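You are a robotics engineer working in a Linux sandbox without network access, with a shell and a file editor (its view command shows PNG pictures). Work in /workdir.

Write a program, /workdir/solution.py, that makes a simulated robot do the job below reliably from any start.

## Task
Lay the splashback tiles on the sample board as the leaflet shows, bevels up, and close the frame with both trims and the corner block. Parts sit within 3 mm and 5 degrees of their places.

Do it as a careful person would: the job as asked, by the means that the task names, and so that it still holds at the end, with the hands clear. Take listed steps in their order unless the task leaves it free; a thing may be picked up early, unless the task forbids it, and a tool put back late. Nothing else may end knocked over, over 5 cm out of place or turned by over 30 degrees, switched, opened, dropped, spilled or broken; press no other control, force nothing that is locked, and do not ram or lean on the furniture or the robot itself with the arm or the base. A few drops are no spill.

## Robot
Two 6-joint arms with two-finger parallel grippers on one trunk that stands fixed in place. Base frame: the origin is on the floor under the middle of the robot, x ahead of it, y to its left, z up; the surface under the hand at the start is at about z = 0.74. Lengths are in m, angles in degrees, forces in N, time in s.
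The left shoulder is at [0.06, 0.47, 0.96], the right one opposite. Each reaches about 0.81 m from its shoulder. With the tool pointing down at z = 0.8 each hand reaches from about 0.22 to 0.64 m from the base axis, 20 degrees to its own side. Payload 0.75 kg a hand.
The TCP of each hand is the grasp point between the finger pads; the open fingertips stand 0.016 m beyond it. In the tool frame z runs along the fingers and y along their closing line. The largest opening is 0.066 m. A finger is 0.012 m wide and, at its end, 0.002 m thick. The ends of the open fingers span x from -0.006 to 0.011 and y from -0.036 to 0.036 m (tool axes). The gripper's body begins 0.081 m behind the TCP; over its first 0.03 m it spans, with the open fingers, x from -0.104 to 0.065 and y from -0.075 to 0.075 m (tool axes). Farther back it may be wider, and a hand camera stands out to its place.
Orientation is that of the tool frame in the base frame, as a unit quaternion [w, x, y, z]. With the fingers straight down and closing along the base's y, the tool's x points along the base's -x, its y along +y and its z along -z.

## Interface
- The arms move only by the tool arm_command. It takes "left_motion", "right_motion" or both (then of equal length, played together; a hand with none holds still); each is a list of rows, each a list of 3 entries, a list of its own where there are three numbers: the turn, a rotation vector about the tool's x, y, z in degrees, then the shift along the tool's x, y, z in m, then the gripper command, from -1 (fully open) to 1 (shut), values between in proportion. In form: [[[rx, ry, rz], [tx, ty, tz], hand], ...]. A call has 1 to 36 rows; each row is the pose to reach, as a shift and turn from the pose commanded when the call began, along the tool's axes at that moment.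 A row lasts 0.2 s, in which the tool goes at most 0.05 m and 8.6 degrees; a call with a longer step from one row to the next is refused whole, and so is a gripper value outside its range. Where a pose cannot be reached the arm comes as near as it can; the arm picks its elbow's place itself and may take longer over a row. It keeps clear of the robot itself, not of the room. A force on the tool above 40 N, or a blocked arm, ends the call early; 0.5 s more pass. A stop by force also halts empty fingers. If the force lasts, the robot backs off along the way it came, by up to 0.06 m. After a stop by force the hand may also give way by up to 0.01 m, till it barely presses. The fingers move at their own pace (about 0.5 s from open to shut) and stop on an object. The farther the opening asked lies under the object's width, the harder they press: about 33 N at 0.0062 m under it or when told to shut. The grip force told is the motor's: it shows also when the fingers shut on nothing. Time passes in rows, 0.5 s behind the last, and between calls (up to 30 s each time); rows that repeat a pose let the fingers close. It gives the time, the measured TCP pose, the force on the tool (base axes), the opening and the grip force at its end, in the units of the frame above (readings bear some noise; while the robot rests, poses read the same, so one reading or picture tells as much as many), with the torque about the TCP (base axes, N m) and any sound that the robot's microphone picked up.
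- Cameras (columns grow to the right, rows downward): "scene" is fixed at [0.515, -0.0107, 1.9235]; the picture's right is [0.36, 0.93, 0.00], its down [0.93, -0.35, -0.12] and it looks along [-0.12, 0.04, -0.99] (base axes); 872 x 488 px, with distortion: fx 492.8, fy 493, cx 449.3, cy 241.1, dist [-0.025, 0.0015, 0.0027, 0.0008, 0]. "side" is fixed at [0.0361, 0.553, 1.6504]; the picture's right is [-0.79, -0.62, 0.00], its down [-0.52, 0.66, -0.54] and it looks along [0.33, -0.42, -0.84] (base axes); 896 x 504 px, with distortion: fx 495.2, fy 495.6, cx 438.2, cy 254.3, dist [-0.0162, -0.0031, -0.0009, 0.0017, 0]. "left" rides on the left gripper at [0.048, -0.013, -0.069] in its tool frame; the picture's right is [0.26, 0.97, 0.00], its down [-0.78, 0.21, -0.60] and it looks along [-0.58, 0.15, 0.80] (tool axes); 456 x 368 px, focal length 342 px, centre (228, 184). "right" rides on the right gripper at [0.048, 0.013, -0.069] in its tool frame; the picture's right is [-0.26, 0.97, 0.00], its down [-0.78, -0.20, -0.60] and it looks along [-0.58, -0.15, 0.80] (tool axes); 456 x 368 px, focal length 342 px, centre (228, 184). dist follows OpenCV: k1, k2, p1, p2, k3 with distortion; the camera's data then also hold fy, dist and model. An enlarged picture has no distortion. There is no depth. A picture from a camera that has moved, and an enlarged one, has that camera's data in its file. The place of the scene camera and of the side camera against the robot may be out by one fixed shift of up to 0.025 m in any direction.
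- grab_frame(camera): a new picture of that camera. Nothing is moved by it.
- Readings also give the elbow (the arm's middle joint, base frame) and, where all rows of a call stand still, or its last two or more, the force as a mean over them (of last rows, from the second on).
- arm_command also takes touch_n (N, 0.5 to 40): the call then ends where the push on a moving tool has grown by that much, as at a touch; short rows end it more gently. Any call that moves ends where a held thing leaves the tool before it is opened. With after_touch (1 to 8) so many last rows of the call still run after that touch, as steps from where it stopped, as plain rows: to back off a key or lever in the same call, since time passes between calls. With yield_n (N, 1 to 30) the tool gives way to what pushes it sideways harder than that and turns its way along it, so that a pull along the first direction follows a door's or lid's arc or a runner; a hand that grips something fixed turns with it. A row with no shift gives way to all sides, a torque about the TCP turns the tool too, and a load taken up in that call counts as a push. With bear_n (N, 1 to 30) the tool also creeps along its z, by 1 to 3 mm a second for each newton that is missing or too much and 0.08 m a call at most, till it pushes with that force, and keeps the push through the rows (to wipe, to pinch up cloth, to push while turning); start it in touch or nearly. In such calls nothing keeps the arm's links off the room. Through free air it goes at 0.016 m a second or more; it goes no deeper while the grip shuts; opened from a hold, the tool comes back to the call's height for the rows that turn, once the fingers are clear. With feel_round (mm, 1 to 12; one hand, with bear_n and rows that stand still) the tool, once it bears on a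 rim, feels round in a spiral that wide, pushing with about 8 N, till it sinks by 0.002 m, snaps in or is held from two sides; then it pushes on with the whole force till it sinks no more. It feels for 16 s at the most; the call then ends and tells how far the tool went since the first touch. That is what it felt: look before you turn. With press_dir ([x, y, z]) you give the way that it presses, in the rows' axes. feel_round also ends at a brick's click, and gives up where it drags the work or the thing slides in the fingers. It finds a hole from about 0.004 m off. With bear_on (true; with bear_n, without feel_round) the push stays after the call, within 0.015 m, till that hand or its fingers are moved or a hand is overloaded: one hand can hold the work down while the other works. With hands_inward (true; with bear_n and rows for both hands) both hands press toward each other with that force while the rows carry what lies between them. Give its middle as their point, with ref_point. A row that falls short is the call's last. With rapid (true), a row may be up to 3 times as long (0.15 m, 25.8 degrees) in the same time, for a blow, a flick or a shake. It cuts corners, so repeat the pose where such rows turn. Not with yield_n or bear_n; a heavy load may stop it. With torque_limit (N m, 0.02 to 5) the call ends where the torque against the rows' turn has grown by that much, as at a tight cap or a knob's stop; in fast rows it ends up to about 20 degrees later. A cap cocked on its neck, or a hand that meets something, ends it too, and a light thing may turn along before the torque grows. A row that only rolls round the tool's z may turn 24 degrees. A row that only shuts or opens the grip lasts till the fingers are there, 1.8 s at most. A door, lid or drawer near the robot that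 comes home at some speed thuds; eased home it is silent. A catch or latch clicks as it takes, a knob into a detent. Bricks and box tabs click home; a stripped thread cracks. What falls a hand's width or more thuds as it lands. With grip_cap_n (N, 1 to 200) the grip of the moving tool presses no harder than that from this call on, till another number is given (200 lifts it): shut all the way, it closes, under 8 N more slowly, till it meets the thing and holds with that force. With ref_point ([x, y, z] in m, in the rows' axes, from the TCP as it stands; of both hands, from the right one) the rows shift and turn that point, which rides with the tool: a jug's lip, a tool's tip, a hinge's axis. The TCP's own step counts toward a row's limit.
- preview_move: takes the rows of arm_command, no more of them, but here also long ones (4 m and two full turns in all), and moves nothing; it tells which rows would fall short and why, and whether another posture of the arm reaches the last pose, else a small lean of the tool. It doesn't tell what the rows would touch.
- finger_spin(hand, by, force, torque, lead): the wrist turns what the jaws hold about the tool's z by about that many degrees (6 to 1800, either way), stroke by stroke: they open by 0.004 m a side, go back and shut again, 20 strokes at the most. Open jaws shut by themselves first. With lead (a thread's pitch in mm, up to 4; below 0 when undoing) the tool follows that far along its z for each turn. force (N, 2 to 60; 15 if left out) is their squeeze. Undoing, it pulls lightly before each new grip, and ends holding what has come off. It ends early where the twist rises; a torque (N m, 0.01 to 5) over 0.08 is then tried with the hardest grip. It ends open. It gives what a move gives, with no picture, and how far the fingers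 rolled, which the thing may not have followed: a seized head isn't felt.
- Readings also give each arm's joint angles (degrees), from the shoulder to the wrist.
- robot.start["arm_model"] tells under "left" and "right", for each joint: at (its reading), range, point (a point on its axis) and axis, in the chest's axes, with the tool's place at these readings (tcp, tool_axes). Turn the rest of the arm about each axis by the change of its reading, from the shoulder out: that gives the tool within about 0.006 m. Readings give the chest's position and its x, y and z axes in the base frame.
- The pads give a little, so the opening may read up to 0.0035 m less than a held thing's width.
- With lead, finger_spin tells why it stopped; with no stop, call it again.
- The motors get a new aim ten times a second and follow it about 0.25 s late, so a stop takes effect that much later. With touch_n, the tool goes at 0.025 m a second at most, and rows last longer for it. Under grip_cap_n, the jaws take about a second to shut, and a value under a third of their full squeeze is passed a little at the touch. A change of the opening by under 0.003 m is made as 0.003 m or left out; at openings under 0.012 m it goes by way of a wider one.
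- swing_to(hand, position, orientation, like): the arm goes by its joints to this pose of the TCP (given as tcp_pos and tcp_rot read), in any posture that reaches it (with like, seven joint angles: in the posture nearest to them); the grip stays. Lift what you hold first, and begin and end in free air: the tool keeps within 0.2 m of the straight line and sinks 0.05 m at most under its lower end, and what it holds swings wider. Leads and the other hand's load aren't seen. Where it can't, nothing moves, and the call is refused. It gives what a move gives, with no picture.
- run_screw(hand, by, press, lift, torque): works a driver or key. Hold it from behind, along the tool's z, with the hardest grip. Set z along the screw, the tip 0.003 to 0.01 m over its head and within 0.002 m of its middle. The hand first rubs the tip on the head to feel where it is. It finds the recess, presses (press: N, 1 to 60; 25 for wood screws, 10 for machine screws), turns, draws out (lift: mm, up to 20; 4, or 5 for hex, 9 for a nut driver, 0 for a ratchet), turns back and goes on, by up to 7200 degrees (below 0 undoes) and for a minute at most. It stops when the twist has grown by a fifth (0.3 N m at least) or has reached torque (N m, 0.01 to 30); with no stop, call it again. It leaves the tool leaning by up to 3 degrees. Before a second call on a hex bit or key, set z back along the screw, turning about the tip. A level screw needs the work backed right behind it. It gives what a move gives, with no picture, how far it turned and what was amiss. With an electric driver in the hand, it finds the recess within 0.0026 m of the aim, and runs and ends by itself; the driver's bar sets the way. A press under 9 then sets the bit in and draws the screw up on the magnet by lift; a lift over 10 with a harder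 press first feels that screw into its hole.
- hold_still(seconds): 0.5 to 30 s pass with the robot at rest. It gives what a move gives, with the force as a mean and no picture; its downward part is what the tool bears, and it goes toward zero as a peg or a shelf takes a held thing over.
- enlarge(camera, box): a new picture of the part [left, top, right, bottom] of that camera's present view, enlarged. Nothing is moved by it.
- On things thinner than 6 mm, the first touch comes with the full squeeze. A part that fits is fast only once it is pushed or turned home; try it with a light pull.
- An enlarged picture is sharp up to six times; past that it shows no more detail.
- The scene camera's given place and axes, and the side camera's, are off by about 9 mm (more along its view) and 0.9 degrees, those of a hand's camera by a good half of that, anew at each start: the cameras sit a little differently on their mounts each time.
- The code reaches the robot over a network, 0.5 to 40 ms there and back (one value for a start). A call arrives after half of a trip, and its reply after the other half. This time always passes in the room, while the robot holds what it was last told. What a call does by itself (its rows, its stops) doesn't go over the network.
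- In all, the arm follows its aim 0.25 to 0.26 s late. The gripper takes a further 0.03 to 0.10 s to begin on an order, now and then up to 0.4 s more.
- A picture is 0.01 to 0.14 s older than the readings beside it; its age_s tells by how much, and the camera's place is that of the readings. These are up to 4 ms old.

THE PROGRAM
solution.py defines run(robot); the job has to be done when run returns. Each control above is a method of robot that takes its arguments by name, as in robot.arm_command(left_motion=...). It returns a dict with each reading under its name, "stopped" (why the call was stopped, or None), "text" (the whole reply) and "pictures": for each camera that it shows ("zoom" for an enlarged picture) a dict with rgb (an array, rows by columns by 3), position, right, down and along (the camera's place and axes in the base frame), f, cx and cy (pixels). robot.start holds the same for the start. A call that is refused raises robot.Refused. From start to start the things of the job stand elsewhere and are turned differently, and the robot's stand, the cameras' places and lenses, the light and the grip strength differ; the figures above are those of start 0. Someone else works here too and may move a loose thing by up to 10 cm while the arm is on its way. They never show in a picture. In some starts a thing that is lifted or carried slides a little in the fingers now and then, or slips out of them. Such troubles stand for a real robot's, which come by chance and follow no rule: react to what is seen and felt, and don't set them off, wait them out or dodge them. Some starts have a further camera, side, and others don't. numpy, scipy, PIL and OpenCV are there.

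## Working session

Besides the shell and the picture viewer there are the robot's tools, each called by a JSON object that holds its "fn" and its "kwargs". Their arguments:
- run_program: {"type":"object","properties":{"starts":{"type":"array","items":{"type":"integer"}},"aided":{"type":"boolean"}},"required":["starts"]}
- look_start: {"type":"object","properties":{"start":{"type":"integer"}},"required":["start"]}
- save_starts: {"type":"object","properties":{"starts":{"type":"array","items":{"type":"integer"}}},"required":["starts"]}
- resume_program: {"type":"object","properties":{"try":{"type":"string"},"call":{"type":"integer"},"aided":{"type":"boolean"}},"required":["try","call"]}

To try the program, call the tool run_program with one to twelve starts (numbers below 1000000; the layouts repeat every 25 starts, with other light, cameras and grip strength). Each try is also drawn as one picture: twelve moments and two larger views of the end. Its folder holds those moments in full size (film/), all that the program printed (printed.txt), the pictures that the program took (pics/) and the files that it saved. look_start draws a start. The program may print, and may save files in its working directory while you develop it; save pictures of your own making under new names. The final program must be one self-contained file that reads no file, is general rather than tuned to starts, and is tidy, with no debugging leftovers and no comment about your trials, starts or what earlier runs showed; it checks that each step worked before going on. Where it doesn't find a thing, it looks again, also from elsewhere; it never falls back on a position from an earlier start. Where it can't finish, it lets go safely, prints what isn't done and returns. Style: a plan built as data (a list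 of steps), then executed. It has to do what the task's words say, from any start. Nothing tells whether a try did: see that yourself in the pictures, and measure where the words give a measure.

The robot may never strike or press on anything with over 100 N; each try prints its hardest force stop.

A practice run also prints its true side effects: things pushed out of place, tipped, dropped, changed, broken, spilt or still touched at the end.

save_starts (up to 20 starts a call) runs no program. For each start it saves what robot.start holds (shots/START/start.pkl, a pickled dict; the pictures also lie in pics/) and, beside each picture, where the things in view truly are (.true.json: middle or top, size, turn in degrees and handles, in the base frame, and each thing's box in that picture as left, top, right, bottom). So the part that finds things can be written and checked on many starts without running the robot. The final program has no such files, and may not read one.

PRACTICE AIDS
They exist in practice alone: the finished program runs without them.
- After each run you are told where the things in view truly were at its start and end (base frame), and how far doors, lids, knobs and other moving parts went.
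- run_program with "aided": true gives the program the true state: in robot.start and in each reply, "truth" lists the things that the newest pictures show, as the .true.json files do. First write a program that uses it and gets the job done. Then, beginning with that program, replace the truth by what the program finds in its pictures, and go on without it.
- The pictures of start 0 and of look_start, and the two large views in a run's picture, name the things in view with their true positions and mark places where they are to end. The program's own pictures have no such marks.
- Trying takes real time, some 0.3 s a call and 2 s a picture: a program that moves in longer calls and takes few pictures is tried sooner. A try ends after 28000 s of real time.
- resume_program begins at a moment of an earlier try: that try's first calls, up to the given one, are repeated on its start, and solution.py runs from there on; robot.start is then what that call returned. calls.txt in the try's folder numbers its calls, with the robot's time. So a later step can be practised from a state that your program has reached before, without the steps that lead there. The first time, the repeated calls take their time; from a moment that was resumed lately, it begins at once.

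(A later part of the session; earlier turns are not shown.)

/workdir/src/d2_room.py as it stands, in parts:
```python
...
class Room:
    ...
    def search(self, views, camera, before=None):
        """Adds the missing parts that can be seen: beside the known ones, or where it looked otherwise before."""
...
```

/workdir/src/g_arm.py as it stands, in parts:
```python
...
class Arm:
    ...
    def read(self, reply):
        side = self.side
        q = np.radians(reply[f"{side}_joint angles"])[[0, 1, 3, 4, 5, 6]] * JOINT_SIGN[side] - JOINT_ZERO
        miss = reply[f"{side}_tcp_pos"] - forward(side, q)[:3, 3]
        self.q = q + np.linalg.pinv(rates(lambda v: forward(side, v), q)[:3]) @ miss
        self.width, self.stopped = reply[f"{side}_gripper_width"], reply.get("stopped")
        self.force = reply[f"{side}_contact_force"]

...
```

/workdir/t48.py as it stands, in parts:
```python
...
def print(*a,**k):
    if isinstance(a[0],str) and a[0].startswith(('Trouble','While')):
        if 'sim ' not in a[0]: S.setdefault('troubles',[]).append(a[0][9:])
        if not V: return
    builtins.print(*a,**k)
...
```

```bash
cd /workdir && cat src/h_plan.py
```

```text
# ---------------------------------------------------------------- the hand's shape and reach

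DOWN = np.diag([-1.0, 1.0, -1.0])
FINGER_SHELL = np.array([(x, y, 15.7 - back) for back in (0, 2.5, 5, 8, 12, 17, 23, 30, 40)
                         for x in np.linspace(-2.2 - 0.36 * back, 8.7 + 0.2 * back, 5)
                         for y in (0, 1.9 + 0.44 * back)] + lattice((-32, 32, 4), (0, 26, 2), (-48, -48, 1))) * MM
BODY = [np.array(part) * MM for part in (
    lattice((-32, 32, 3), (-77, 77, 9), (-104, -74, 2)), lattice((33, 69, 4), (-30, 30, 5), (-92, -59, 2)),
    [(x, y, z) for x, z in ((-70, -83), (-106, -83), (-124, -108), (-90, -130), (-30, -100)) for y in (-24, 0, 24)],
    lattice((-45, 45, 3), (-35, 35, 2), (-200, -110, 4)))]
PLATE_FRONT, PLATE_TOP, COLUMN_RADIUS = 0.186, 0.845, 0.094
JOINT_EASE = np.array([10, 2, 6, 25, 10, 20]) * DEG


def hand_points(width):
    return np.vstack([finger(FINGER_SHELL, -1, width), finger(FINGER_SHELL, 1, width), *BODY])


def crowding(gap):
    """What a narrow gap costs."""
    return (max(3.5 * MM - gap, 0) / (1.5 * MM)) ** 2 if gap > 1.0 * MM else np.inf


def body_gap(arm, q, points):
    """How far these points of the tool stay from the arm's column and the plate on which it stands."""
    points = apply(forward(arm.side, q), points)
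    return min(np.maximum(points[:, 0] - PLATE_FRONT, points[:, 2] - PLATE_TOP).min(),
               np.hypot(*(points - SHOULDERS[arm.side]).T[:2]).min() - COLUMN_RADIUS)


def strain(arm, pose):
    """What a pose costs the arm: more near its limits and where it has had trouble, and endless beyond the limits."""
    q = arm.joints_at(pose)
    room = np.minimum(q - JOINT_LOW, JOINT_HIGH - q)
    if room.min() <= 0:
        return np.inf
    troubles = sum(np.abs((q - there) * JOINT_LEVER).max() < 0.05 for there in arm.troubles)
    return 0.6 * np.exp(-room / JOINT_EASE).sum() + 0.05 * q[3] ** 2 + 0.02 * q[5] ** 2 \
        + crowding(body_gap(arm, q, HAND) / 3 + MM) + 0.5 * troubles ** 3


def grip_styles(shape):
    """(cost, tool pose in the thing's frame) of the ways to take it across its width."""
    length, tall = shape.size[0], shape.size[2] > TILE_HEIGHT
    height = 6.5 * MM if tall else 1.6 * MM
    offsets = (0, -0.15, 0.15, -0.3, 0.3) if shape.size[1] < 0.1 * length else (0, -0.13, 0.13)
    tilts = np.array([0, 12, 22, 30, 37, 43, -12, -22, -30, -35]) * DEG
    rolls = np.array([0, -6, 6] if tall else [0]) * DEG
    styles = []
    for tilt, roll, offset in itertools.product(tilts, rolls, offsets):
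        rotation = rot_x(roll) @ rot_y(-tilt) @ DOWN
        tip = np.array([offset * length, 0, height + 5.5 * MM * abs(np.sin(tilt))])
        cost = 1.3 * tilt ** 2 + 0.2 * (tilt < 0) + 25 * abs(roll) + 15 * offset ** 2 + 10 * abs(offset) * length
        styles.append((cost, frame(rotation, tip - rotation @ TIP)))
    return styles


def squared(grip):
    """The grip as the pads make it: the thing midway between them, its width along their closing line."""
    held = inverse(grip)
    along, across = unit(held[:3, 0] * (1, 0, 1)), np.array([0, np.sign(held[1, 1]), 0])
    return inverse(frame(np.c_[along, across, np.cross(along, across)], held[:3, 3] * (1, 0, 1)))


def leanings():
    """Tool orientations, leaning to all sides and spun all round."""
    leans = [np.eye(3)] + [turn(heading(side * DEG) * tilt * DEG)
                           for tilt in (15, 25, 33, 40, 46) for side in range(0, 360, 15)]
    return np.array([lean @ rot_z(spin * DEG) @ DOWN for lean in leans for spin in range(0, 360, 30)])


LEANINGS = leanings()
HAND = hand_points(OPEN)
SHUT_FINGERS = hand_points(0.0)[:2 * len(FINGER_SHELL)]
GRASP_ROOM, RELEASE_ROOM = 11 * MM, 7 * MM
PUSH_HEIGHT, PUSH_RUN_UP = 2.8 * MM, 4 * MM
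DRAG_LENGTH, DRAG_LAG = 75 * MM, 5 * MM
# The turns that take a toppled part well past its balance, so that it falls on to its face when let go.
TIPPING = {"corner block": rot_y(68 * DEG), "long trim": rot_x(50 * DEG), "short trim": rot_x(50 * DEG)}
# (cost, spin, lean, distance back, distance inward) of the places to look from, the cheapest first.
LOOKOUTS = sorted((abs(spin) / 20 + abs(lean) / 12 + 20 * back + 10 * abs(pull), spin * DEG, lean * DEG, back, pull)
                  for spin in (0, -25, 25, -50, 50, -90, 90) for lean in (0, 12, -12, 24)
                  for back in (0, 0.025, 0.05, 0.09) for pull in np.arange(-0.06, 0.13, 0.02))
# Pairs of joint steps by which a route may leave its start and come to its goal: raised, or drawn in.
DETOURS = sorted(itertools.product(np.array([(0, 0, 0, 0, 0, 0), (0, -10, 0, 0, 10, 0), (0, -22, 0, 0, 22, 0),
                                             (0, -12, 18, 0, -4, 0), (0, -25, 37, 0, -8, 0),
                                             (0, -40, 60, 0, -12, 0)]) * DEG, repeat=2),
                 key=lambda pair: np.abs(pair).sum())


def fingertip(rotation, direction):
    """From the TCP to where the shut fingers first meet a tile's side, at the height of their lowest corner."""
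    points = SHUT_FINGERS @ rotation.T
    lowest = points[:, 2].min()
    points = points[points[:, 2] < lowest + TILE_HEIGHT - BEVEL[1] - PUSH_HEIGHT + 0.5 * MM]
    lead = points @ direction
    point = points[lead > lead.max() - 0.6 * MM].mean(0)
    return np.r_[(point + direction * (lead.max() - point @ direction))[:2], lowest]


# ---------------------------------------------------------------- planning

@dataclass
class Carry:
    """The pose is the part's present one, turned within its symmetry so that the grip fits it."""
    cost: float
    arm: Arm
    part: Thing
    pose: np.ndarray
    grip: np.ndarray
    spots: list


@dataclass
class Stroke:
    """A move of the shut fingertips against a part, from the tool pose start by shift."""
    cost: float
    arm: Arm
    part: Thing
    start: np.ndarray
    shift: np.ndarray


@dataclass
class Spot:
    """A pose in which a part may be left; one that goes on pins is let go above it, and drops."""
    cost: float
    pose: np.ndarray
    drop: float = 0.0


NO_STROKE = Stroke(np.inf, None, None, None, None)


def cheapest(options):
    best = min(options, key=lambda option: option.cost, default=None)
    return best if best and best.cost < np.inf else None


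class Planner:
    """Chooses grips, spots and strokes that the arms can reach and that touch nothing else."""

    def __init__(self, room, arms):
        self.room, self.arms = room, arms

    def change(self, arm):
        return 0.5 * any(other.busy for other in self.arms if other is not arm)

    def hold(self, arm, part, grip, spots, taking=False):
        """(cost, spot, the part's pose there) of the best spot at which to have the part in this grip."""
        points = hand_points(part.shape.size[1] + (GRASP_ROOM if taking else RELEASE_ROOM))
        best = (np.inf, None, None)
        for spot in spots:
            for turned in part.shape.turns if spot.cost < best[0] else ():
                pose = spot.pose @ turned
                tool = shifted(pose @ grip, UP * spot.drop)
                cost = spot.cost + strain(arm, tool) + 0.1 * (part is arm.load) * (1 - pose[:3, 0] @ part.pose[:3, 0])
                if cost < best[0]:
                    placed, level = apply(tool, points), self.room.support(pose[:3, 3])
                    body_height = placed[len(SHUT_FINGERS):, 2].min() - level
                    cost += crowding(min(self.room.clearance(placed, level, part), body_height / 3))
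                if cost < best[0]:
                    best = (cost, spot, pose)
        return best

    def holds(self, part, spots, taking=False):
        """The same for each arm and style of grip that is possible at all."""
        found = {(arm, k): self.hold(arm, part, grip if taking else squared(grip), spots, taking)
                 for arm in self.arms for k, (_, grip) in enumerate(grip_styles(part.shape))}
        return {key: hold for key, hold in found.items() if hold[0] < np.inf}

    def join(self, part, takes, puts, spots):
        styles = grip_styles(part.shape)
        return cheapest(Carry(takes[arm, k][0] + puts[arm, k][0] + styles[k][0] + self.change(arm), arm, part,
                              takes[arm, k][2], styles[k][1], spots)
                        for arm, k in takes if (arm, k) in puts)

    def carry(self, parts, spots):
        """The best way to bring one of the parts to one of the spots, if need be by way of a free place."""
        puts = self.holds(parts[0], spots)
        takes = {part: self.holds(part, [Spot(0, part.pose)], True) for part in parts}
        direct = cheapest(filter(None, (self.join(part, takes[part], puts, spots) for part in parts)))
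        if direct or not puts or not any(takes.values()):
            return direct
        relays = []
        for spot in self.free_spots(parts[0]):
            midway = self.holds(parts[0], [spot], True)
            onward = self.join(parts[0], midway, puts, spots)
            for part in parts if onward else ():
                relay = self.join(part, takes[part], midway, [spot])
                if relay:
                    relay.cost += onward.cost
                    relays.append(relay)
            if len(relays) >= 12 * len(parts):
                break
        return cheapest(relays)

    def gap(self, part, pose):
        return self.room.clearance(apply(pose, part.shape.sole), self.room.support(pose[:3, 3]), part)

    def free_spots(self, part, near=(0.3, 0), margin=8 * MM):
        """Free places on the table or the slab, the nearest first."""
        places = itertools.product(np.arange(0.25, 0.6, 0.0125), np.arange(-0.36, 0.37, 0.03))
        for x, y in sorted(places, key=lambda place: np.hypot(*np.subtract(place, near[:2]) * (1, 1.5))):
            level = self.room.support(np.array([x, y, 0]))
            for yaw in np.arange(0, part.shape.period, 30 * DEG):
                pose = flat(x, y, level, yaw)
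                if apply(pose, part.shape.corners)[:, 0].min() > self.room.front and self.gap(part, pose) > margin \
                        and all(self.room.support(point) == level for point in apply(pose, 0.6 * part.shape.corners)):
                    yield Spot(0, pose)

    def table_spots(self, part, **options):
        spots = (spot for spot in self.free_spots(part, **options) if spot.pose[2, 3] == TABLE_Z)
        return list(itertools.islice(spots, 120))

    def tipped_spots(self, part):
        """Spots in which a toppled part stands on an edge, about to fall on to its face."""
        tips = [frame(rotation, UP * -(part.shape.corners @ rotation[2]).min())
                for rotation in (TIPPING[part.kind], TIPPING[part.kind].T)]
        return [Spot(0, spot.pose @ tip)
                for spot in self.table_spots(part, near=part.place + (0.03, 0, 0), margin=25 * MM) for tip in tips]

    def sweep(self, part, start, end):
        """The least gap beside a part that slides from start to end."""
        count = int(np.linalg.norm(end[:3, 3] - start[:3, 3]) / (8 * MM)) + 3
        return min(self.gap(part, between(start, end, share)) for share in np.linspace(0, 1, count)[1:])

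    def staging(self, part, goal):
        """Spots short of a tile's goal, where the fingers may find room and from which it can be pushed home."""
        offsets = [(-back, side) for back in (8, 10, 12, 14, 17, 21, 27, 35, 45, 60, 75, 90, 105)
                   for side in (0, -1.5, -2, -2.5, -3, -3.5, 2)]
        offsets += [(-back, way * side) for side in (8, 10, 12, 14, 17, 21) for way in (-1, 1) for back in (2, 3)]
        spots = []
        for offset in np.array(offsets) * MM:
            pose, lane = (shifted(goal, self.room.board.pose[:3, :2] @ shift)
                          for shift in (offset, np.where(np.abs(offset) < 5 * MM, offset, np.sign(offset) * 5 * MM)))
            cost = np.abs(offset).max() / 0.03 + np.abs(offset).min() / 0.02 + crowding(self.gap(part, pose))
            if cost < np.inf and self.room.support(pose[:3, 3]) > TABLE_Z:
                cost += max(1 - self.sweep(part, pose, lane) / (2 * MM), 0) ** 2
            if cost < 8 and self.room.support(pose[:3, 3]) > TABLE_Z:
                spots.append(Spot(cost, pose))
        return sorted(spots, key=lambda spot: spot.cost)

    def stroke(self, part, costs, contacts, offset, shift):
        """The best stroke from one of the (cost, point) contacts; costs rate LEANINGS, offset places the TCP."""
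        level, points, options = self.room.support(part.place), hand_points(0.0), []
        for arm, (extra, point) in itertools.product(self.arms, contacts):
            wrists = [p - LEANINGS @ (TIP + UP * WRIST_TO_TCP) - SHOULDERS[arm.side] for p in (point, point + shift)]
            for k in np.flatnonzero(np.linalg.norm(wrists, axis=2).max(0) < UPPER_ARM + FOREARM + 0.02):
                options.append((costs[k] + extra + self.change(arm), k, arm, point))
        best = NO_STROKE
        for cost, k, arm, point in sorted(options, key=lambda option: option[0]):
            if cost >= best.cost:
                break
            start = frame(LEANINGS[k], point - offset(LEANINGS[k]))
            end = shifted(start, shift)
            cost += max(strain(arm, pose) for pose in (start, end))
            if cost < best.cost:
                cost += crowding(min(self.room.clearance(apply(pose, points), level, part) for pose in (start, end)))
            if cost < best.cost:
                best = Stroke(cost, arm, part, start, shift)
        return cheapest([best])

    def push(self, tile, goal, extra):
        """(stroke, direction, expected pose) of the next push on a tile's side that brings it nearer its goal."""
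        error = (goal[:3, 3] - tile.place) * (1, 1, 0)
        twist = wrap(yaw_of(goal) - yaw_of(tile.pose), tile.shape.period)
        if abs(twist) > 20 * DEG or not self.room.rests(tile) or self.room.support(tile.place) == TABLE_Z:
            return None
        half = np.array(tile.shape.size[:2]) / 2
        faces = [(heading(yaw_of(tile.pose) + k * np.pi / 2), *np.roll(half, k)) for k in range(4)]
        for ahead, depth, width in sorted(faces, key=lambda face: -error @ face[0] - abs(twist) * face[2] / 2):
            aside, left = np.cross(UP, ahead), error @ ahead
            if left + abs(twist) * width < 0.6 * MM or left < -0.5 * MM or left < 0.15 * abs(error @ aside):
                continue
            along = max(left, 0.3 * MM) if left < 25 * MM else min(left - 12 * MM, 35 * MM)
            moves = [np.clip(error @ aside + lane, -0.4 * along, 0.4 * along)
                     for lane in ((0,) if left < 25 * MM else (0, -3 * MM, 3 * MM))]
            ends = [nudged(tile.pose, np.r_[ahead * along + aside * across, 0, 0, twist]) for across in moves]
            gaps = [min(self.sweep(tile, tile.pose, end), 2.5 * MM) for end in ends]
            across, end = moves[np.argmax(gaps)], ends[np.argmax(gaps)]
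            if max(gaps) < -3 * MM and along > 6 * MM:
                continue
            gyration = depth ** 2 + width ** 2
            ideal = np.clip(-(gyration * twist + depth * across) / along, 9 * MM - width, width - 9 * MM)
            shift = ahead * (along - ideal * twist + PUSH_RUN_UP + extra) + aside * (across - depth * twist)
            face = tile.place - ahead * (depth + PUSH_RUN_UP) + UP * PUSH_HEIGHT
            contacts = [(abs(slide) * (along / gyration / (2 * DEG) + 20), face + aside * (ideal + slide))
                        for slide in np.arange(-28, 29, 7) * MM if abs(ideal + slide) < width - 4 * MM]
            costs = 1 - LEANINGS[:, 2, 2] ** 2 + 0.6 * np.abs(LEANINGS[:, :, 0] @ ahead) \
                + 3 * np.maximum(0.35 - LEANINGS[:, :, 2] @ ahead, 0)
            stroke = self.stroke(tile, costs, contacts, partial(fingertip, direction=ahead), shift)
            if stroke:
                return stroke, ahead, end
        return None

    def press(self, part, contacts, shift):
        """A stroke that bears on the part's top at one of the (cost, distance along it) contacts.

        It draws the part from a little behind its middle, so that a trim does not roll over.
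        """
        def lowest(rotation):
            points = SHUT_FINGERS @ rotation.T
            return points[points[:, 2] < points[:, 2].min() + 0.6 * MM].mean(0)

        costs = 1.5 * (1 - LEANINGS[:, 2, 2] ** 2) + np.abs(LEANINGS[:, 2, 0])
        contacts = [(cost, apply(part.pose, (along, 0, part.shape.size[2])) - unit(shift) * 5 * MM)
                    for cost, along in contacts]
        return self.stroke(part, costs, contacts, lowest, shift)

    def drag(self, part, spots):
        """The next stroke that draws a part toward a place where it can be taken, or taken better."""
        puts, styles = self.holds(part, spots), grip_styles(part.shape)
        takeable = self.holds(part, [Spot(0, part.pose)], True)
        if not puts or takeable and self.room.support(part.place) > TABLE_Z:
            return None
        relay = np.inf if takeable else 5
        reach, now = max(part.shape.size[0] / 2 - 10 * MM, 0), self.gap(part, part.pose)
        contacts = [(0.3 * abs(share), share * reach) for share in (0, -0.5, 0.5, -1, 1)]
        front = min(self.room.front, apply(part.pose, part.shape.corners)[:, 0].min())
        best = NO_STROKE
        for length, angle in itertools.product((0.025, 0.05, 0.08, 0.12, 0.17, 0.25), np.arange(0, 360, 30) * DEG):
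            end, cost = shifted(part.pose, heading(angle) * length), length / 0.03
            if cost < best.cost and apply(end, part.shape.corners)[:, 0].min() > front:
                cost += 2 * np.exp((min(now, 0) - self.sweep(part, part.pose, end)) / (3 * MM))
                takes = self.holds(part, [Spot(0, end)], True) if cost < min(best.cost, 30) else {}
                cost += min((take[0] + styles[k][0] + min(puts.get((arm, k), [np.inf])[0], relay)
                             for (arm, k), take in takes.items()), default=np.inf)
                shift = heading(angle) * min(length + DRAG_LAG, DRAG_LENGTH)
                stroke = cost < best.cost and self.press(part, contacts, shift)
                if stroke and cost + stroke.cost < best.cost:
                    best = replace(stroke, cost=cost + stroke.cost)
        return cheapest([best])

    def lookout(self, arm, rotation, point, distance=0.075):
        """A tool pose, turned about like this, from which the hand's camera shows the point; None if there is none."""
        best = Spot(np.inf, None)
        inward = unit((SHOULDERS[arm.side] - point) * (1, 1, 0))
        for cost, spin, lean, back, pull in LOOKOUTS:
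            if cost >= best.cost:
                break
            turned = turn(np.cross(UP, inward) * lean) @ rot_z(spin) @ rotation
            pose = frame(turned, point - turned @ (-0.012 - 0.2 * back, 0, distance + back) + inward * pull)
            pose = shifted(pose, UP * max(self.room.ceiling - apply(pose, HAND)[:, 2].min(), 0))
            x, y, depth = apply(inverse(pose @ arm.mount), point)
            cost += 8 * (max(-y / depth - 0.25, 0) + max(abs(x) / depth - 0.3, 0))
            if cost < best.cost and strain(arm, pose) < 4 and self.room.headroom(apply(pose, HAND)) > 0:
                best = Spot(cost, pose)
        return best.pose

    def route(self, arm, start, goal, points):
        """Joint angles from start to goal that keep these points of the tool clear of everything."""
        def gap(q):
            return min(self.room.headroom(apply(arm.tool_at(q), points)), body_gap(arm, q, points))

        wanted, best = min(gap(start), gap(goal), 20 * MM) - 2 * MM, (-np.inf, None)
        for out, back in DETOURS:
            knots = np.array([start, *np.clip([start + out, goal + back], JOINT_LOW, JOINT_HIGH), goal])
            times = np.r_[0, np.cumsum(np.abs(np.diff(knots, axis=0) * (1.6, 1.6, 1.3, 1, 1, 1)).max(1) + 1e-6)]
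            shares = np.linspace(0, 1, int(times[-1] / (5.5 * DEG)) + 4)[1:]
            shares = (shares + (1 - np.cos(shares * np.pi)) / 2) / 2
            path = np.array([np.interp(shares * times[-1], times, column) for column in knots.T]).T
            for q in path[:-1]:
                tool = arm.tool_at(q)
                lift = self.room.ceiling - apply(tool, points)[:, 2].min()
                q[1] -= max(lift, 0) / np.linalg.norm((tool[:3, 3] - SHOULDERS[arm.side])[:2])
            best = max(best, (min(map(gap, path)), list(path)), key=lambda pair: pair[0])
            if best[0] >= wanted:
                break
        return best[1]
```

```bash
cd /workdir && cat tr.sh; ls -d runs/* 2>/dev/null | tail -5; ls | head -100; bash tr.sh 033_start120 2>/dev/null | awk '$2>=715 && $2<=760' | cut -c1-220
```

```text
# tr.sh RUN [pattern] : filtered trace
grep -v "joints allow a turn about the tool's z of: \[[-0-9., ]*\]\"\]$" runs/$1*/trace.txt | grep -E "${2:-.}" | sed -E 's/ +/ /g; s/\[ /[/g; s/refuted $//; s/tool moved/tm/; s/ fits 1//' 
runs/033_start122
runs/033_start123
runs/033_start124
runs/033_start129
runs/033_start144
__pycache__
dev_board0.py
devlib.py
e1.py
e2.py
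e3.py
e4.py
ed.py
lib0.py
mk.sh
mont.py
mont2.py
pics
runs
shots
show.py
simall.sh
simr.sh
sm.py
solution.py
src
start0
t1.py
t10.py
t11.py
t12.py
t13.py
t14.py
t15.py
t16.py
t17.py
t18.py
t19.py
t2.py
t20.py
t21.py
t22.py
t23.py
t24.py
t25.py
t26.py
t27.py
t28.py
t29.py
t3.py
t30.py
t31.py
t32.py
t33.py
t34.py
t35.py
t36.py
t37.py
t38.py
t39.py
t4.py
t40.py
t41.py
t42.py
t43.py
t44.py
t45.py
t46.py
t47.py
t48.py
t49.py
t5.py
t50.py
t51.py
t6.py
t7.py
t8.py
t9.py
thr.py
tr.sh
v
x1.py
x2.py
x3.py
x4.py
x_body.py
x_common.py
x_dev.py
x_drop.py
x_drop2.py
x_drop3.py
x_exp.py
x_pins.py
1116.5 724 survey: pics to #178; 17 parts, missing []; laid: 0:1.1,0.8/-0.0 1:1.0,0.5/-0.0 2:1.0,0.2/0.0 3:1.3,0.7/-0.0 4:1.4,1.3/-0.1 5:1.3,1.4/0.0 6:1.3,0.9/0.0 7:1.4,0.7/-0.1 8:1.8,1.0/-0.1 9:1.7,0.3/-0.1 10:1.5,0.7/0
1116.5 724 PUSH right half tile shift [-0.8 8.7 0. ] tilt 25 cost 2.1 expect slot[1.2 0.7 0. ] max 1.2
1152.0 726 look#179 True share 0.97 of 365 tm [-1.1 0.5 0.8] [0. -0.2 0.2] 
1153.5 727 set_fingers: asked 0.0 width 0.0 force 25.6
1153.5 727 settle x0 [0.5 -0.1] -> [0.5 -0.1]
1155.0 728 glide: miss [2. 2.1 3.6] rot [0.5 -0.4 -0.3] F [-1.1 -0.7 3.4]
1155.7 729 descend: miss [1.1 1.4 -1. ] rot [0.2 -0.1 -0.4] F [-7. -7.4 3.7]
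1156.8 730 glide: miss [1.9 -6.5 -1.1] rot [-0.6 0.4 -0.4] F [-11.7 -17.2 8.8]
1159.2 733 TEXT ['stopped in row 1 (right hand): the force on the tool passed its limit at 50 N (the readings are from after the stop); the commanded pose is now the measured one']
1159.2 733 !! trouble in push the right arm was stopped: stopped in row 1 (right hand): the force on the tool passed its limit at 50 N (the readings are from after the stop); the commanded pose is now the measured one
1159.2 733 PRINT Trouble: the right arm was stopped: stopped in row 1 (right hand): the force on the tool passed its limit at 50 N (the readings are from after the stop); the commanded pose is now the measured one.
1159.2 733 LET_GO 
1160.4 734 glide: miss [3. -3.7 -3. ] rot [-0.9 -0.1 0.2] F [3.4 4.5 -4.5]
1167.7 748 survey: pics to #189; 17 parts, missing []; laid: 0:1.1,0.9/-0.0 1:1.0,0.5/-0.0 2:1.0,0.1/-0.0 3:1.3,0.7/0.0 4:1.4,1.3/-0.1 5:1.3,1.4/0.0 6:1.3,0.9/0.0 7:1.4,0.7/-0.1 8:1.7,1.1/-0.2 9:1.6,0.3/0.1 10:1.5,0.8/0.
1167.7 748 DO ('pin', ['the corner block on the corner pin'])
1167.7 748 CARRY right corner block [258.9 -110.2 740. ] cost 0.3 tilt 12 off 0 spots 4
1176.4 750 look#190 True share 1.00 of 28 tm [0.8 -0.1 -0.6] [0. 0.1 -0.1] corner block [12. 16.] [12. 16.] vs guess [-0.5 0.6 -0. -0. 0. 0.2] b(-317.9 -462.1 0.0 | 0.0 0.0 179.6) 
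1176.4 750 TAKE 
1177.9 752 settle x0 [-1.5 1.1] -> [-1.5 1.1]
1179.2 753 glide: miss [-1.1 -0.2 -0.7] rot [0. -0. -0.1] F [-1.4 -1.4 2.6]
1179.2 753 descend: miss [-1.1 -0.2 -0.7] rot [0. -0. -0.1] F [-1.4 -1.4 2.6]
1180.3 754 set_fingers: asked 6.5 width 15.4 force 31.4
1180.3 754 take: width 15.4 miss [-1.5 -1. -1.8] rot [-0.1 0.1 0. ] F [-2.6 -3. 3.3]
1180.3 754 PUT 
1185.7 755 follow: slot[-0.4 -1.1 25.7] max 25.7 b(-207.4 -306.9 37.3 | -0.1 0.3 90.5) F [-5.1 -9.3 1.2]
1185.7 756 look#191 True share 0.94 of 240 tm [-0. -0.1 -0.7] [-0.2 0. 0. ] corner block [1. 14.] [2. 14.] vs guess [-0.2 -0.6 0.7 0.4 -0. 0. ] b(-207.6 -307.6 38.0 | -0.1 -0.1 90.6) slot[-0.6 -1.8 26.4] max 26.4 
1190.7 757 follow: slot[-0.4 -0.6 24.9] max 25.0 b(-207.4 -306.4 36.5 | -0.2 0.2 0.2) F [-2.8 -3.6 1. ]
1190.7 758 look#192 True share 0.90 of 118 tm [0.2 0.4 0.2] [0.1 -0. 0. ] corner block [1. 14.] [2. 14.] vs guess [0.7 0.4 -0.3 -0.1 0.2 0.1] b(-206.7 -306.1 36.2 | -0.2 0.4 0.3) slot[0.3 -0.3 24.6] max 24.7 
1191.7 759 follow: slot[1.6 1.5 18.8] max 18.9 b(-205.4 -304.3 30.4 | 0.5 -0.2 0.0) F [0.9 0.6 2.2]
1191.7 759 glide: miss [0.7 -0.4 -0.5] rot [-0. 0.1 0. ] F [0.9 0.6 2.2]
1191.7 760 look#193 True share 0.87 of 116 tm [0.3 0. 0.3] [0. -0. 0.] corner block [1. 14.] [2. 14.] vs guess [0.2 0.1 0.4 -0. 0.1 0. ] b(-205.2 -304.2 30.8 | 0.7 -0.1 -0.0) slot[1.8 1.6 19.2] max 19.3 
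```

```bash
cd /workdir && bash tr.sh 033_start120 2>/dev/null | awk '$2>=700 && $2<=748' | grep -E "survey|PUSH" | sed -E 's/laid: .* 9:/ 9:/' | cut -c1-260; grep -n "" runs/033_start120/calls.txt | sed -n 726,736p | cut -c1-300; cat src/e_fingers.py | head -40; cat src/b_shapes.py | head -70
```

```text
1100.6 703 survey: pics to #166; 17 parts, missing [];  9:1.6,0.4/0.1 10:1.4,1.1/0.2 11:0.9,1.7/0.3 12:-11.0,-1.6/-0.1 13:2.0,-3.4/0.2
1100.6 703 PUSH left grey tile shift [16.2 2.3 0. ] tilt 25 cost 0.3 expect slot[1.2 0.7 0. ] max 1.2
1116.5 714 survey: pics to #168; 17 parts, missing [];  9:1.7,0.3/-0.1 10:1.4,0.7/0.3 11:0.9,1.3/0.3 12:2.1,-0.0/0.0 13:1.9,-3.8/0.3
1116.5 724 survey: pics to #178; 17 parts, missing [];  9:1.7,0.3/-0.1 10:1.5,0.7/0.1 11:0.9,1.4/0.3 12:2.2,-0.9/0.0 13:1.9,-4.0/0.1
1116.5 724 PUSH right half tile shift [-0.8 8.7 0. ] tilt 25 cost 2.1 expect slot[1.2 0.7 0. ] max 1.2
1167.7 748 survey: pics to #189; 17 parts, missing [];  9:1.6,0.3/0.1 10:1.5,0.8/0.1 11:0.9,1.4/0.3 12:1.6,0.8/-0.1 13:1.8,0.1/-0.5
726:726 1152.0 s grab_frame
727:727 1153.5 s arm_command
728:728 1155.0 s arm_command
729:729 1155.7 s arm_command
730:730 1156.8 s arm_command
731:731 1157.5 s arm_command
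732:732 1158.3 s arm_command
733:733 1159.2 s arm_command
734:734 1160.4 s arm_command
735:735 1161.1 s swing_to
736:736 1162.0 s arm_command


# ---------------------------------------------------------------- the fingers in their camera

TIP = np.array([3.3, 0, 15.7]) * MM
# Outline of a finger as its camera sees it, as (x, y beyond its pad, z) in the tool frame.
FINGER_OUTLINE = np.array([(16.3, 19.7, -25), (8.2, 1.7, 15.7), (8.2, 0, 15.7),
                           (-1.7, 0, 15.7), (-16.3, 4.1, -25)]) * MM
FINGER_BLADE = np.vstack([FINGER_OUTLINE, np.array([(15, 3, -25), (-16, 19, -25), (-24, 7, -48), (20, 30, -48)]) * MM])
FINGER_ROOT = np.array([(14, 1.4, -35), (-10, -2.7, -35), (-24, -2, -40), (14, 20, -35), (-24, 20, -40)]) * MM


def finger(points, sign, width):
    return (points + (0, width / 2, 0)) * (1, sign, 1)


def outline_stations(width):
    """Points along both fingers' outlines, their directions, and the side that faces outward."""
    points, along, signs = [], [], []
    for sign in (-1, 1):
        corners = finger(FINGER_OUTLINE, sign, width)
        for k, count in ((0, 14), (2, 10), (3, 14)):
            shares = np.linspace(0.12, 0.88, count)[:, None]
            points.append(corners[k] + shares * (corners[k + 1] - corners[k]))
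            along.append(np.tile(unit(corners[k + 1] - corners[k]), (count, 1)))
            signs.append(np.full(count, sign))
    return np.concatenate(points), np.concatenate(along), np.concatenate(signs)


def outline_profile(view, mount, width, steps):
    """Brightness across the fingers' outlines, from inside to outside."""
    points, along, signs = outline_stations(width)
    pixels = view.project(mount, points)
    tangent = unit(view.project(mount, points + along * MM) - pixels)
    normal = np.c_[-tangent[:, 1], tangent[:, 0]] * signs[:, None]
    track = pixels[:, None] + normal[:, None] * steps[None, :, None]
    brightness = sum(view.sample(track + t * tangent[:, None]) for t in (-1, 0, 1)).mean(-1) / 3
    return points, pixels, normal, brightness, view.shows(track).all(1)




# ---------------------------------------------------------------- the things of the job

# Tints as log(red / green), log(green / blue) under white light.
TINTS = {"wood": (0.20, 0.36), "neutral": (0.0, -0.02), "green": (-0.75, 0.30),
         "blue": (-0.28, -0.22), "oak": (0.34, 0.37), "brass": (0.08, 0.55)}


class Prism:
    """An upright convex solid whose top edge may be bevelled; stations line its sides."""

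    def __init__(self, corners, bottom, top, tint, bevel=(0.0, 0.0), pitch=3 * MM):
        corners = np.asarray(corners, float)
        sides = np.roll(corners, -1, 0) - corners
        width, drop = bevel
        self.corners, self.bottom, self.top, self.tint = corners, bottom, top, tint
        normals, offsets = [UP, -UP], [top, -bottom]
        points, along, outward = [], [], []
        for corner, side in zip(corners, sides):
            length = np.linalg.norm(side)
            tangent = np.r_[side / length, 0.0]
            out = np.cross(tangent, UP)
            start = np.r_[corner, 0.0]
            normals.append(out)
            offsets.append(out @ start)
            if width:
                slope = unit(out * drop + UP * width)
                normals.append(slope)
                offsets.append(slope @ (start + UP * (top - drop)))
            margin = min(length / 2, max(width, 1.5 * MM))
            for t in np.linspace(margin, length - margin, 1 + int((length - 2 * margin) / pitch)):
                foot = start + tangent * t
                crease = foot - out * width + UP * top if width else np.full(3, np.nan)
                points.append([foot + UP * bottom, foot + UP * (top - drop), crease])
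                along.append(tangent)
                outward.append(out)
        self.normals, self.offsets = np.array(normals), np.array(offsets)
        self.points, self.along, self.outward = map(np.array, (points, along, outward))
        self.middle = np.r_[corners.mean(0), (bottom + top) / 2]
        self.radius = np.linalg.norm(np.c_[corners, np.full(len(corners), top)] - self.middle, axis=1).max()

    def depth(self, points):
        """How far each point lies inside; negative outside."""
        return (self.offsets - points @ self.normals.T).min(-1)


def rectangle(x, y, length, width):
    return np.array([(-1, -1), (1, -1), (1, 1), (-1, 1)]) * (length / 2, width / 2) + (x, y)


def circle(x, y, radius, sides=8):
    angles = (np.arange(sides) + 0.5) * 2 * np.pi / sides
    return np.c_[np.cos(angles), np.sin(angles)] * radius / np.cos(np.pi / sides) + (x, y)


@dataclass(eq=False)
class Shape:
    """A thing's solids in its own frame: origin under its middle, x along its length."""
    solids: list
    size: tuple
    holes: tuple = ()

    @property
    def period(self):
        return np.pi / 2 if self.size[0] == self.size[1] else np.pi

    @property
    def turns(self):
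        return [flat(0, 0, 0, yaw) for yaw in np.arange(0, 6.2, self.period)]
```

```bash
cd /workdir && cat x_dev.py | head -150; bash tr.sh 033_start120 | awk '$2>=703 && $2<=714' | cut -c1-200
```

```text
# ======== development logging (not part of the final program)
import pickle, time, traceback, builtins
_MAXCALLS, _MAXTROUBLES = 1800, 8
_T = open("trace.txt", "w"); _D = [0]; _PICS = []; _S = {"clock": 0.0, "truth": [], "n": 0}
np.set_printoptions(precision=1, suppress=True, linewidth=200)
def _log(*a):
    _T.write("%6.1f %4d " % (_S["clock"], _S["n"]) + "  " * _D[0] + " ".join(str(x) for x in a) + "\n"); _T.flush()
def print(*a):
    builtins.print("[%.0f s, call %d]" % (_S["clock"], _S["n"]), *a); _log("PRINT", *a); _S["troubles"] = _S.get("troubles", 0) + 1
class _Robot:
    def __init__(s, r): s.r = r; s.start = r.start; s.Refused = r.Refused; _S["truth"] = r.start.get("truth", [])
    def __getattr__(s, name):
        def call(**k):
            _S["n"] += 1
            if _S["n"] > _MAXCALLS or _S.get("troubles", 0) > _MAXTROUBLES: raise KeyError("dev abort")
            r = getattr(s.r, name)(**k)
            _S["clock"] = r.get("clock", _S["clock"])
            if r.get("truth"): _S["truth"] = r["truth"]
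            if name in ("arm_command", "swing_to"):
                odd = [l for l in r["text"].split("\n") if ":" not in l[:22] or l.startswith(("sound", "stopped", "note"))]
                odd = [l for l in odd if l.strip() and not l.startswith(("left_", "right_", "chest", "clock", "left joints allow", "right joints allow"))]
                if odd: _log("TEXT", odd)
            return r
        return call
def _board(pose):
    b = inverse(_J.room.board.pose) @ pose
    return "b(%.1f %.1f %.1f | %.1f %.1f %.1f)" % (*(b[:3, 3] / MM), *(Rotation.from_matrix(b[:3, :3]).as_euler("xyz") / DEG))
def _slotmiss(part):
    best = min(((_J.misfit(part, _J.place(s)), s) for s in SLOTS if s.kind == part.kind), key=lambda p: np.abs(p[0]).max())
    return "slot%s max %.1f" % (best[0].mean(0) / MM, np.abs(best[0]).max() / MM) if np.abs(best[0]).max() < 0.12 else ""
def _wrap(cls, name, before=None, after=None):
    old = getattr(cls, name)
    def new(self, *a, **k):
        if before: _log(name.upper(), before(self, *a, **k))
        _D[0] += 1
        try: r = old(self, *a, **k)
        except Trouble as t:
            _log("!! trouble in", name, t); raise
        finally: _D[0] -= 1
        if after:
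            t = after(self, r, *a, **k)
            if not (isinstance(t, str) and t == "-"): _log(name + ":", t)
        return r
    setattr(cls, name, new)
def _tilt(p): return "tilt %.0f" % np.degrees(np.arccos(min(1, -p[2, 2])))
def _miss(arm, pose): return "miss %s rot %s F %s" % ((apply(arm.tool, TIP) - apply(pose, TIP)) / MM, difference(arm.tool, pose)[3:] / DEG, np.array(arm.reply[arm.side + "_contact_force"]))
def _overlay(view, camera, things):
    im = np.ascontiguousarray(view.rgb[..., ::-1]).astype(np.uint8); raw = cv2.imencode(".jpg", im, [1, 93])[1]
    return raw, view.clear.copy() if view.clear.size < 2e5 else None
_FITS = []
_fit = fit
def fit(views, camera, covariance, things, doubts, *a, **k):
    before = [(t.kind, t.pose.copy(), t.toppled) for t in things]
    f = _fit(views, camera, covariance, things, doubts, *a, **k)
    _FITS.append((views, camera, covariance, before, [(t.kind, t.pose.copy(), t.toppled) for t in things], f, things)); del _FITS[:-12]
    return f
def _keep(tag, entry):
    views, camera, covariance, before, after, f, things = entry
    for v in views[:12]:
        _PICS.append(dict(screens=[(t.kind, t.pose) for t in v.screens], extra=_S.get("extra"), tag=tag, n=_S["n"], jpg=cv2.imencode(".jpg", v.rgb[..., ::-1].astype(np.uint8), [1, 95])[1], clear=cv2.imencode(".png", v.clear)[1], f=v.f, centre=v.centre, given=v.given,
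                          camera0=camera, covariance=covariance, camera=f.camera, before=before, after=after))
_look = Hands.look
def look(self, arm, part=None, guesses=(), rough=False):
    _FITS.clear(); tool = arm.tool; ok = "raised"; _S["extra"] = (arm.mount, arm.width, arm.side)
    try:
        ok = _look(self, arm, part, guesses, rough); return ok
    finally:
        if _FITS:
            e = max(_FITS, key=lambda e: e[5].matched[e[6][-1]].sum()); f, things = e[5], e[6]
            _keep("look %s %s" % (arm.side, ok), e if ok is True else _FITS[0])
            d = difference(arm.tool, tool)
            _log("look#%d" % (len(_PICS) - 1), ok, "fits", len(_FITS), "share %.2f of %d" % (f.share(*things), sum(v.sum() for v in f.stations.values())), "tool moved", (apply(arm.tool, TIP) - apply(tool, TIP)) / MM, d[3:] / DEG,
                 *([part.kind, f.matched[things[-1]], f.stations[things[-1]], "vs guess", difference(part.pose, guesses[0][0]) / np.r_[[MM] * 3, [DEG] * 3], _board(part.pose), _slotmiss(part)] if part else []),
                 "refuted", [t.kind for t in things if f.refutes(t)] or "")
Hands.look = look
_wrap(Job, "do", lambda s, step: (step.action, [str(x) for x in step.slots][:1]))
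_wrap(Job, "let_go", lambda s: "")
_wrap(Hands, "carry", lambda s, p: "%s %s %s cost %.1f %s off %.0f spots %d" % (p.arm.side, p.part.kind, p.part.place / MM, p.cost, _tilt(p.grip), apply(p.grip, TIP)[0] / MM, len(p.spots)))
_wrap(Hands, "take", lambda s, a, p, g: "", lambda s, r, a, p, g: "width %.1f %s" % (a.width / MM, _miss(a, p.pose @ g)))
_wrap(Hands, "put", lambda s, a, sp: "")
_wrap(Hands, "push", lambda s, st, ah, ex: "%s %s shift %s %s cost %.1f expect %s" % (st.arm.side, st.part.kind, st.shift / MM, _tilt(st.start), st.cost, _slotmiss(Thing(st.part.kind, ex))))
_wrap(Hands, "bear_on", lambda s, st: "%s at %s shift %s %s" % (st.arm.side, st.start[:3, 3] / MM, st.shift / MM, _tilt(st.start)), lambda s, r, st: "height %.1f" % (r / MM))
_wrap(Hands, "calibrate", lambda s, a: a.side, lambda s, r, a: "errors %s %s" % (a.errors[:6] / DEG, a.errors[6:9] / MM))
_wrap(Hands, "park", None)
_wrap(Arm, "glide", None, lambda s, r, pose, *a, **k: _miss(s, pose))
_settle = Arm.settle
def settle(self, miss, tol, tries):
    n = _S["n"]; m = miss(self.tool); _settle(self, miss, tol, tries); _log("settle x%d" % (_S["n"] - n), m[:4] / MM, "->", miss(self.tool)[:4] / MM)
Arm.settle = settle
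_wrap(Arm, "descend", None, lambda s, r, pose: _miss(s, pose))
_wrap(Hands, "thread", None, lambda s, r, a, pose, drop: "drop %.1f %s" % (drop / MM, r))
_wrap(Hands, "set_down", None, lambda s, r, a, pose: r)
_wrap(Arm, "set_fingers", None, lambda s, r, o: "asked %.1f width %.1f force %s" % (o / MM, s.width / MM, s.reply[s.side + "_gripper_force"]))
def _laid(s):
    out = []
    for k, slot in enumerate(SLOTS):
        for p in s.parts:
            m = _J.misfit(p, _J.place(slot)) / MM
            if p.kind == slot.kind and np.abs(m.mean(0)).max() < 20:
                out.append("%d:%.1f,%.1f" % (k, *m.mean(0)[:2]) + ("/%.1f" % (wrap(yaw_of(p.pose) - yaw_of(_J.place(slot)), p.shape.period) / DEG)))
    return " ".join(out)
def _surveyed(s, r, *a):
    _FITS and _PICS.extend(dict(tag="survey", n=_S["n"], jpg=cv2.imencode(".jpg", v.rgb[..., ::-1].astype(np.uint8), [1, 95])[1], clear=cv2.imencode(".png", v.clear)[1], f=v.f, centre=v.centre, given=v.given,
                 camera0=s.camera, camera=s.camera, before=None, after=[(t.kind, t.pose.copy(), t.toppled) for t in s.things]) for v in r)
    pickle.dump((s.camera, s.leaflet, s.front, [(t.kind, t.pose, t.toppled) for t in s.things], [(a.mount, a.errors, a.doubt, a.edges, a.calibrated) for a in _J.hands.arms]), open("state%04d.pkl" % _S["n"], "wb"))
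    return "pics to #%d; %d parts, missing %s; laid: %s" % (len(_PICS) - 1, len(s.parts), [k for k in STOCK if s.missing(k)], _laid(s)) + "".join(" %s:%s" % (p.kind.split()[0] + "-TOPPLED" * p.toppled, _board(p.pose).replace(" ", "_")) for p in s.parts if p.toppled or not s.rests(p))
_wrap(Room, "survey", None, _surveyed)
_find_hole = find_hole
def find_hole(v, camera, pose):
    r = _find_hole(v, camera, pose)
    _PICS.append(dict(tag="hole", n=_S["n"], jpg=cv2.imencode(".jpg", v.rgb[..., ::-1].astype(np.uint8), [1, 95])[1], clear=cv2.imencode(".png", v.clear)[1], f=v.f, centre=v.centre, given=v.given,
                 camera0=camera, camera=camera, before=None, after=[(t.kind, t.pose.copy(), t.toppled) for t in _J.room.things]))
    _log("hole#%d" % (len(_PICS) - 1), None if r is None else r / MM); return r
_wrap(Room, "refine", None, lambda s, r, p: _slotmiss(p))
def _held(s): return (_slotmiss(Thing(s.load.kind, s.tool @ inverse(s.grip))) + " " + _board(s.tool @ inverse(s.grip)) + " F %s" % np.array(s.reply[s.side + "_contact_force"])) if s.load else ""
_wrap(Arm, "follow", None, lambda s, r, *a, **k: _held(s) if s.load and len(s.load.shape.holes) else "-")
_wrap(Arm, "rock", lambda s, f, sp: _held(s), lambda s, r, f, sp: _held(s))
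_read = Arm.read
def read(self, reply): _read(self, reply); self.reply = reply
Arm.read = read
_wrap(Hands, "scout", lambda s: "", lambda s, r: [k for k in STOCK if s.room.missing(k)])
_Job = Job
def Job(robot):
    global _J
    _J = _Job(robot); return _J
_run = run
def run(robot):
    t0 = time.process_time()
    try: _run(_Robot(robot))
    except Exception:
        builtins.print(traceback.format_exc()[-700:] if 'dev abort' not in traceback.format_exc() else 'dev abort')
    finally:
        pickle.dump(_PICS, open("pics.pkl", "wb")); builtins.print("cpu %.0f s" % (time.process_time() - t0))
1100.6 703 survey: pics to #166; 17 parts, missing []; laid: 0:1.0,0.8/0.0 1:1.0,0.6/-0.0 2:1.0,0.2/-0.0 3:1.2,0.7/-0.0 4:1.4,1.2/-0.1 5:1.3,1.5/-0.0 6:1.3,1.1/0.0 7:1.4,0.6/-0.0 8:1.8,1.1/0.0 9:1.6,0
1100.6 703 PUSH left grey tile shift [16.2 2.3 0. ] tilt 25 cost 0.3 expect slot[1.2 0.7 0. ] max 1.2
1104.7 705 look#167 True share 0.99 of 352 tm [-1.7 -0.9 0.8] [-0.2 -0. -0. ] 
1106.4 706 set_fingers: asked 0.0 width 0.0 force 25.7
1106.4 706 settle x0 [0.2 -1.7] -> [0.2 -1.7]
1107.9 707 glide: miss [-0.6 0.5 -0.5] rot [0.2 -0.1 0. ] F [-0.3 -1.1 3. ]
1107.9 707 descend: miss [-0.6 0.5 -0.5] rot [0.2 -0.1 0. ] F [-0.3 -1.1 3. ]
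1109.4 708 glide: miss [-2.9 -0.7 -0.9] rot [0. 0.3 -0. ] F [-3.9 6. 2.3]
1110.9 710 settle x2 [3.7] -> [0.2]
1112.0 711 glide: miss [-0.5 0.6 1. ] rot [-0.2 0.2 0.1] F [4. -6.9 -4.4]
1116.5 714 survey: pics to #168; 17 parts, missing []; laid: 0:1.0,0.7/-0.0 1:1.0,0.7/-0.0 2:1.0,0.1/0.0 3:1.2,0.6/0.1 4:1.3,1.1/-0.1 5:1.3,1.4/0.0 6:1.3,1.0/-0.0 7:1.3,0.6/-0.0 8:1.7,1.0/0.0 9:1.7,0.
1116.5 714 DO ('check', ['the black tile in row 1, place 1'])
```

```bash
cd /workdir && cat > t52.py <<'EOF'
# statistics of pushes: shortfall after the glide, settle counts, forces
import glob, re, sys
import numpy as np
rows=[]
for f in sorted(glob.glob('runs/0*/trace.txt')):
    if int(f.split('/')[1][:3])<int(sys.argv[1]): continue
    L=open(f).read().split('\n')
    for i,l in enumerate(L):
        if ' PUSH ' in l:
            blk=[]
            for m in L[i+1:i+14]:
                if 'survey' in m or 'LET_GO' in m: break
                blk.append(m)
            d=[k for k,m in enumerate(blk) if 'descend:' in m]
            if not d: continue
            rest=[m for m in blk[d[0]+1:] if 'TEXT' not in m]
            g=rest[0] if rest else ''
            s=[m for m in rest if 'settle' in m]
            num=lambda t:[float(x) for x in re.findall(r'-?\d+\.?\d*',t)]
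            if 'glide' not in g: continue
            F=num(g.split('F')[1]); F0=num(blk[d[0]].split('F')[1])
            sh=num(l.split('shift')[1].split(']')[0])
            a=np.array(sh)/np.linalg.norm(sh)
            if s:
                n=int(re.search(r'x(\d)',s[0]).group(1)); v=num(s[0].split('x%d'%n)[1])
            else: n,v=-1,[-np.dot(num(g.split('miss')[1].split(']')[0]),a)+.8,np.nan]
            rows.append((v[0],v[-1],n,-np.dot(F,a),np.linalg.norm(F),np.linalg.norm(F0),f.split('/')[1],l.split()[1],np.linalg.norm(sh)))
print(len(rows))
r=np.array([x[:6] for x in rows])
print('shortfall pct',np.percentile(r[:,0],[10,50,90,97,99,100]).round(1))
print('force along pct',np.percentile(r[:,3],[10,50,90,97,99,100]).round(1))
for x in sorted(rows,key=lambda x:-x[0])[:25]: print(np.round(x[:6],1),x[6:])
print()
for x in sorted(rows,key=lambda x:-x[3])[:12]: print(np.round(x[:6],1),x[6:])
print()
for x in sorted(rows,key=lambda x:-np.nan_to_num(x[1]))[:12]: print(np.round(x[:6],1),x[6:])
EOF
python3 t52.py 24
```

```text
997
shortfall pct [ 1.   2.4  3.8  4.6  5.2 19.3]
force along pct [ 2.5  5.9  9.9 11.3 12.1 16.6]
[19.3  nan -1.  16.6 24.9  2.2] ('024_start110', '741', np.float64(16.985287751463026))
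[10.7  9.5  3.  14.8 22.   3.5] ('024_start109', '454', np.float64(39.22550190883477))
[ 7.4  nan -1.  16.1 22.6 10.8] ('033_start120', '724', np.float64(8.736704184073076))
[ 6.4  0.   1.   7.1 11.1  3.8] ('033_start112', '353', np.float64(19.81161275615895))
[6.2 0.  1.  4.  7.6 2.2] ('024_start37', '694', np.float64(14.20211251891774))
[ 6.   0.   1.   7.6 10.4  3.3] ('033_start106', '444', np.float64(39.22550190883477))
[ 5.6  0.   1.   7.7 11.5  3.1] ('024_start37', '297', np.float64(15.026643005009468))
[ 5.6  0.   1.   8.6 12.5  9.7] ('033_start122', '623', np.float64(16.54690303349844))
[5.3 0.  1.  6.4 9.7 3.7] ('030_start111', '517', np.float64(16.70478973228936))
[ 5.2  0.2  1.   4.5 11.2  3.7] ('030_start114', '83', np.float64(19.60229578391266))
[ 5.2  0.2  1.   8.2 10.2  2.2] ('032_start115', '521', np.float64(18.54400172562546))
[5.  0.  1.  2.8 8.8 4.1] ('032_start115', '730', np.float64(16.022796260328594))
[ 5.   0.   1.   9.  11.3  2.9] ('032_start117', '494', np.float64(21.153250341259614))
[ 4.9  0.   2.   8.9 11.2  7.8] ('024_start109', '705', np.float64(17.63774361986249))
[4.9 0.  1.  7.5 9.5 6.9] ('024_start109', '960', np.float64(15.74325252290644))
[ 4.9  0.   2.   7.1 10.1  2.9] ('033_start106', '718', np.float64(18.72671887971836))
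[ 4.8  0.   1.   7.8 10.8  2.4] ('032_start117', '400', np.float64(19.988246546408217))
[ 4.8  0.   1.   8.3 11.1  7.3] ('033_start106', '455', np.float64(39.01281840626232))
[4.8 0.  1.  5.8 8.2 1.9] ('033_start122', '331', np.float64(39.42435795292043))
[ 4.8  0.   2.   9.9 12.9  2.8] ('033_start144', '310', np.float64(16.69730517179344))
[ 4.7  0.   1.   9.  11.8  6. ] ('030_start119', '269', np.float64(17.69180601295413))
[ 4.7  0.   1.   8.1 12.   9.9] ('030_start121', '114', np.float64(39.1735880409237))
[4.7 0.  1.  4.5 7.8 3.7] ('032_start117', '626', np.float64(14.333875958721006))
[ 4.7  0.   1.   9.6 13.8 10.2] ('032_start128', '350', np.float64(39.000512817141264))
[4.7 0.  1.  5.2 7.9 2.3] ('033_start106', '849', np.float64(6.428063471995279))

[19.3  nan -1.  16.6 24.9  2.2] ('024_start110', '741', np.float64(16.985287751463026))
[ 7.4  nan -1.  16.1 22.6 10.8] ('033_start120', '724', np.float64(8.736704184073076))
[10.7  9.5  3.  14.8 22.   3.5] ('024_start109', '454', np.float64(39.22550190883477))
[ 1.7  0.   2.  13.9 17.8  6. ] ('033_start120', '326', np.float64(5.503635162326805))
[ 2.7  0.4  3.  13.2 14.4 10. ] ('030_start121', '192', np.float64(13.703284277865654))
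[ 2.4  0.1  2.  13.  14.7 12.4] ('032_start121', '181', np.float64(14.068759717899797))
[ 2.7  0.   1.  12.7 17.1 12.3] ('032_start121', '355', np.float64(6.612110101926616))
[ 3.1  0.2  1.  12.2 14.1  3.7] ('032_start121', '247', np.float64(27.851391347650836))
[ 1.9  0.1  1.  12.2 14.   8.8] ('024_start116', '71', np.float64(16.94461566398011))
[ 2.1  0.   1.  12.1 14.1 10.1] ('024_start37', '405', np.float64(6.212889826803627))
[ 2.6  0.   2.  12.1 15.6  4.5] ('032_start113', '278', np.float64(7.922752047110903))
[ 2.7  0.   1.  12.1 15.5 11.3] ('030_start121', '181', np.float64(22.0))

[10.7  9.5  3.  14.8 22.   3.5] ('024_start109', '454', np.float64(39.22550190883477))
[2.2 1.2 3.  3.5 9.1 6.3] ('033_start120', '572', np.float64(16.851409436602033))
[ 3.5  1.1  3.   5.4 10.5  2.3] ('033_start120', '171', np.float64(16.423458831805192))
[ 1.8  1.   3.   7.1 10.6  4.3] ('033_start120', '412', np.float64(7.810249675906654))
[1.9 0.9 3.  6.8 9.  2.3] ('033_start120', '142', np.float64(6.512296062065975))
[1.  0.8 3.  4.8 8.4 8. ] ('033_start120', '245', np.float64(5.315072906367324))
[ 2.5  0.7  3.   5.8 13.2 11.9] ('032_start115', '74', np.float64(15.26106156202772))
[ 3.   0.6  3.   8.7 10.1  3.8] ('024_start101', '158', np.float64(17.789041570584963))
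[ 3.2  0.6  3.   7.6 11.8 10.2] ('030_start121', '71', np.float64(25.303161857759992))
[2.5 0.6 3.  5.8 7.3 2.7] ('033_start120', '84', np.float64(19.836330305779846))
[ 3.   0.5  3.  11.1 12.5  8.9] ('024_start110', '151', np.float64(15.337861650177967))
[ 3.3  0.5  3.   9.7 11.6  7. ] ('030_start118', '123', np.float64(20.97450833750341))
```

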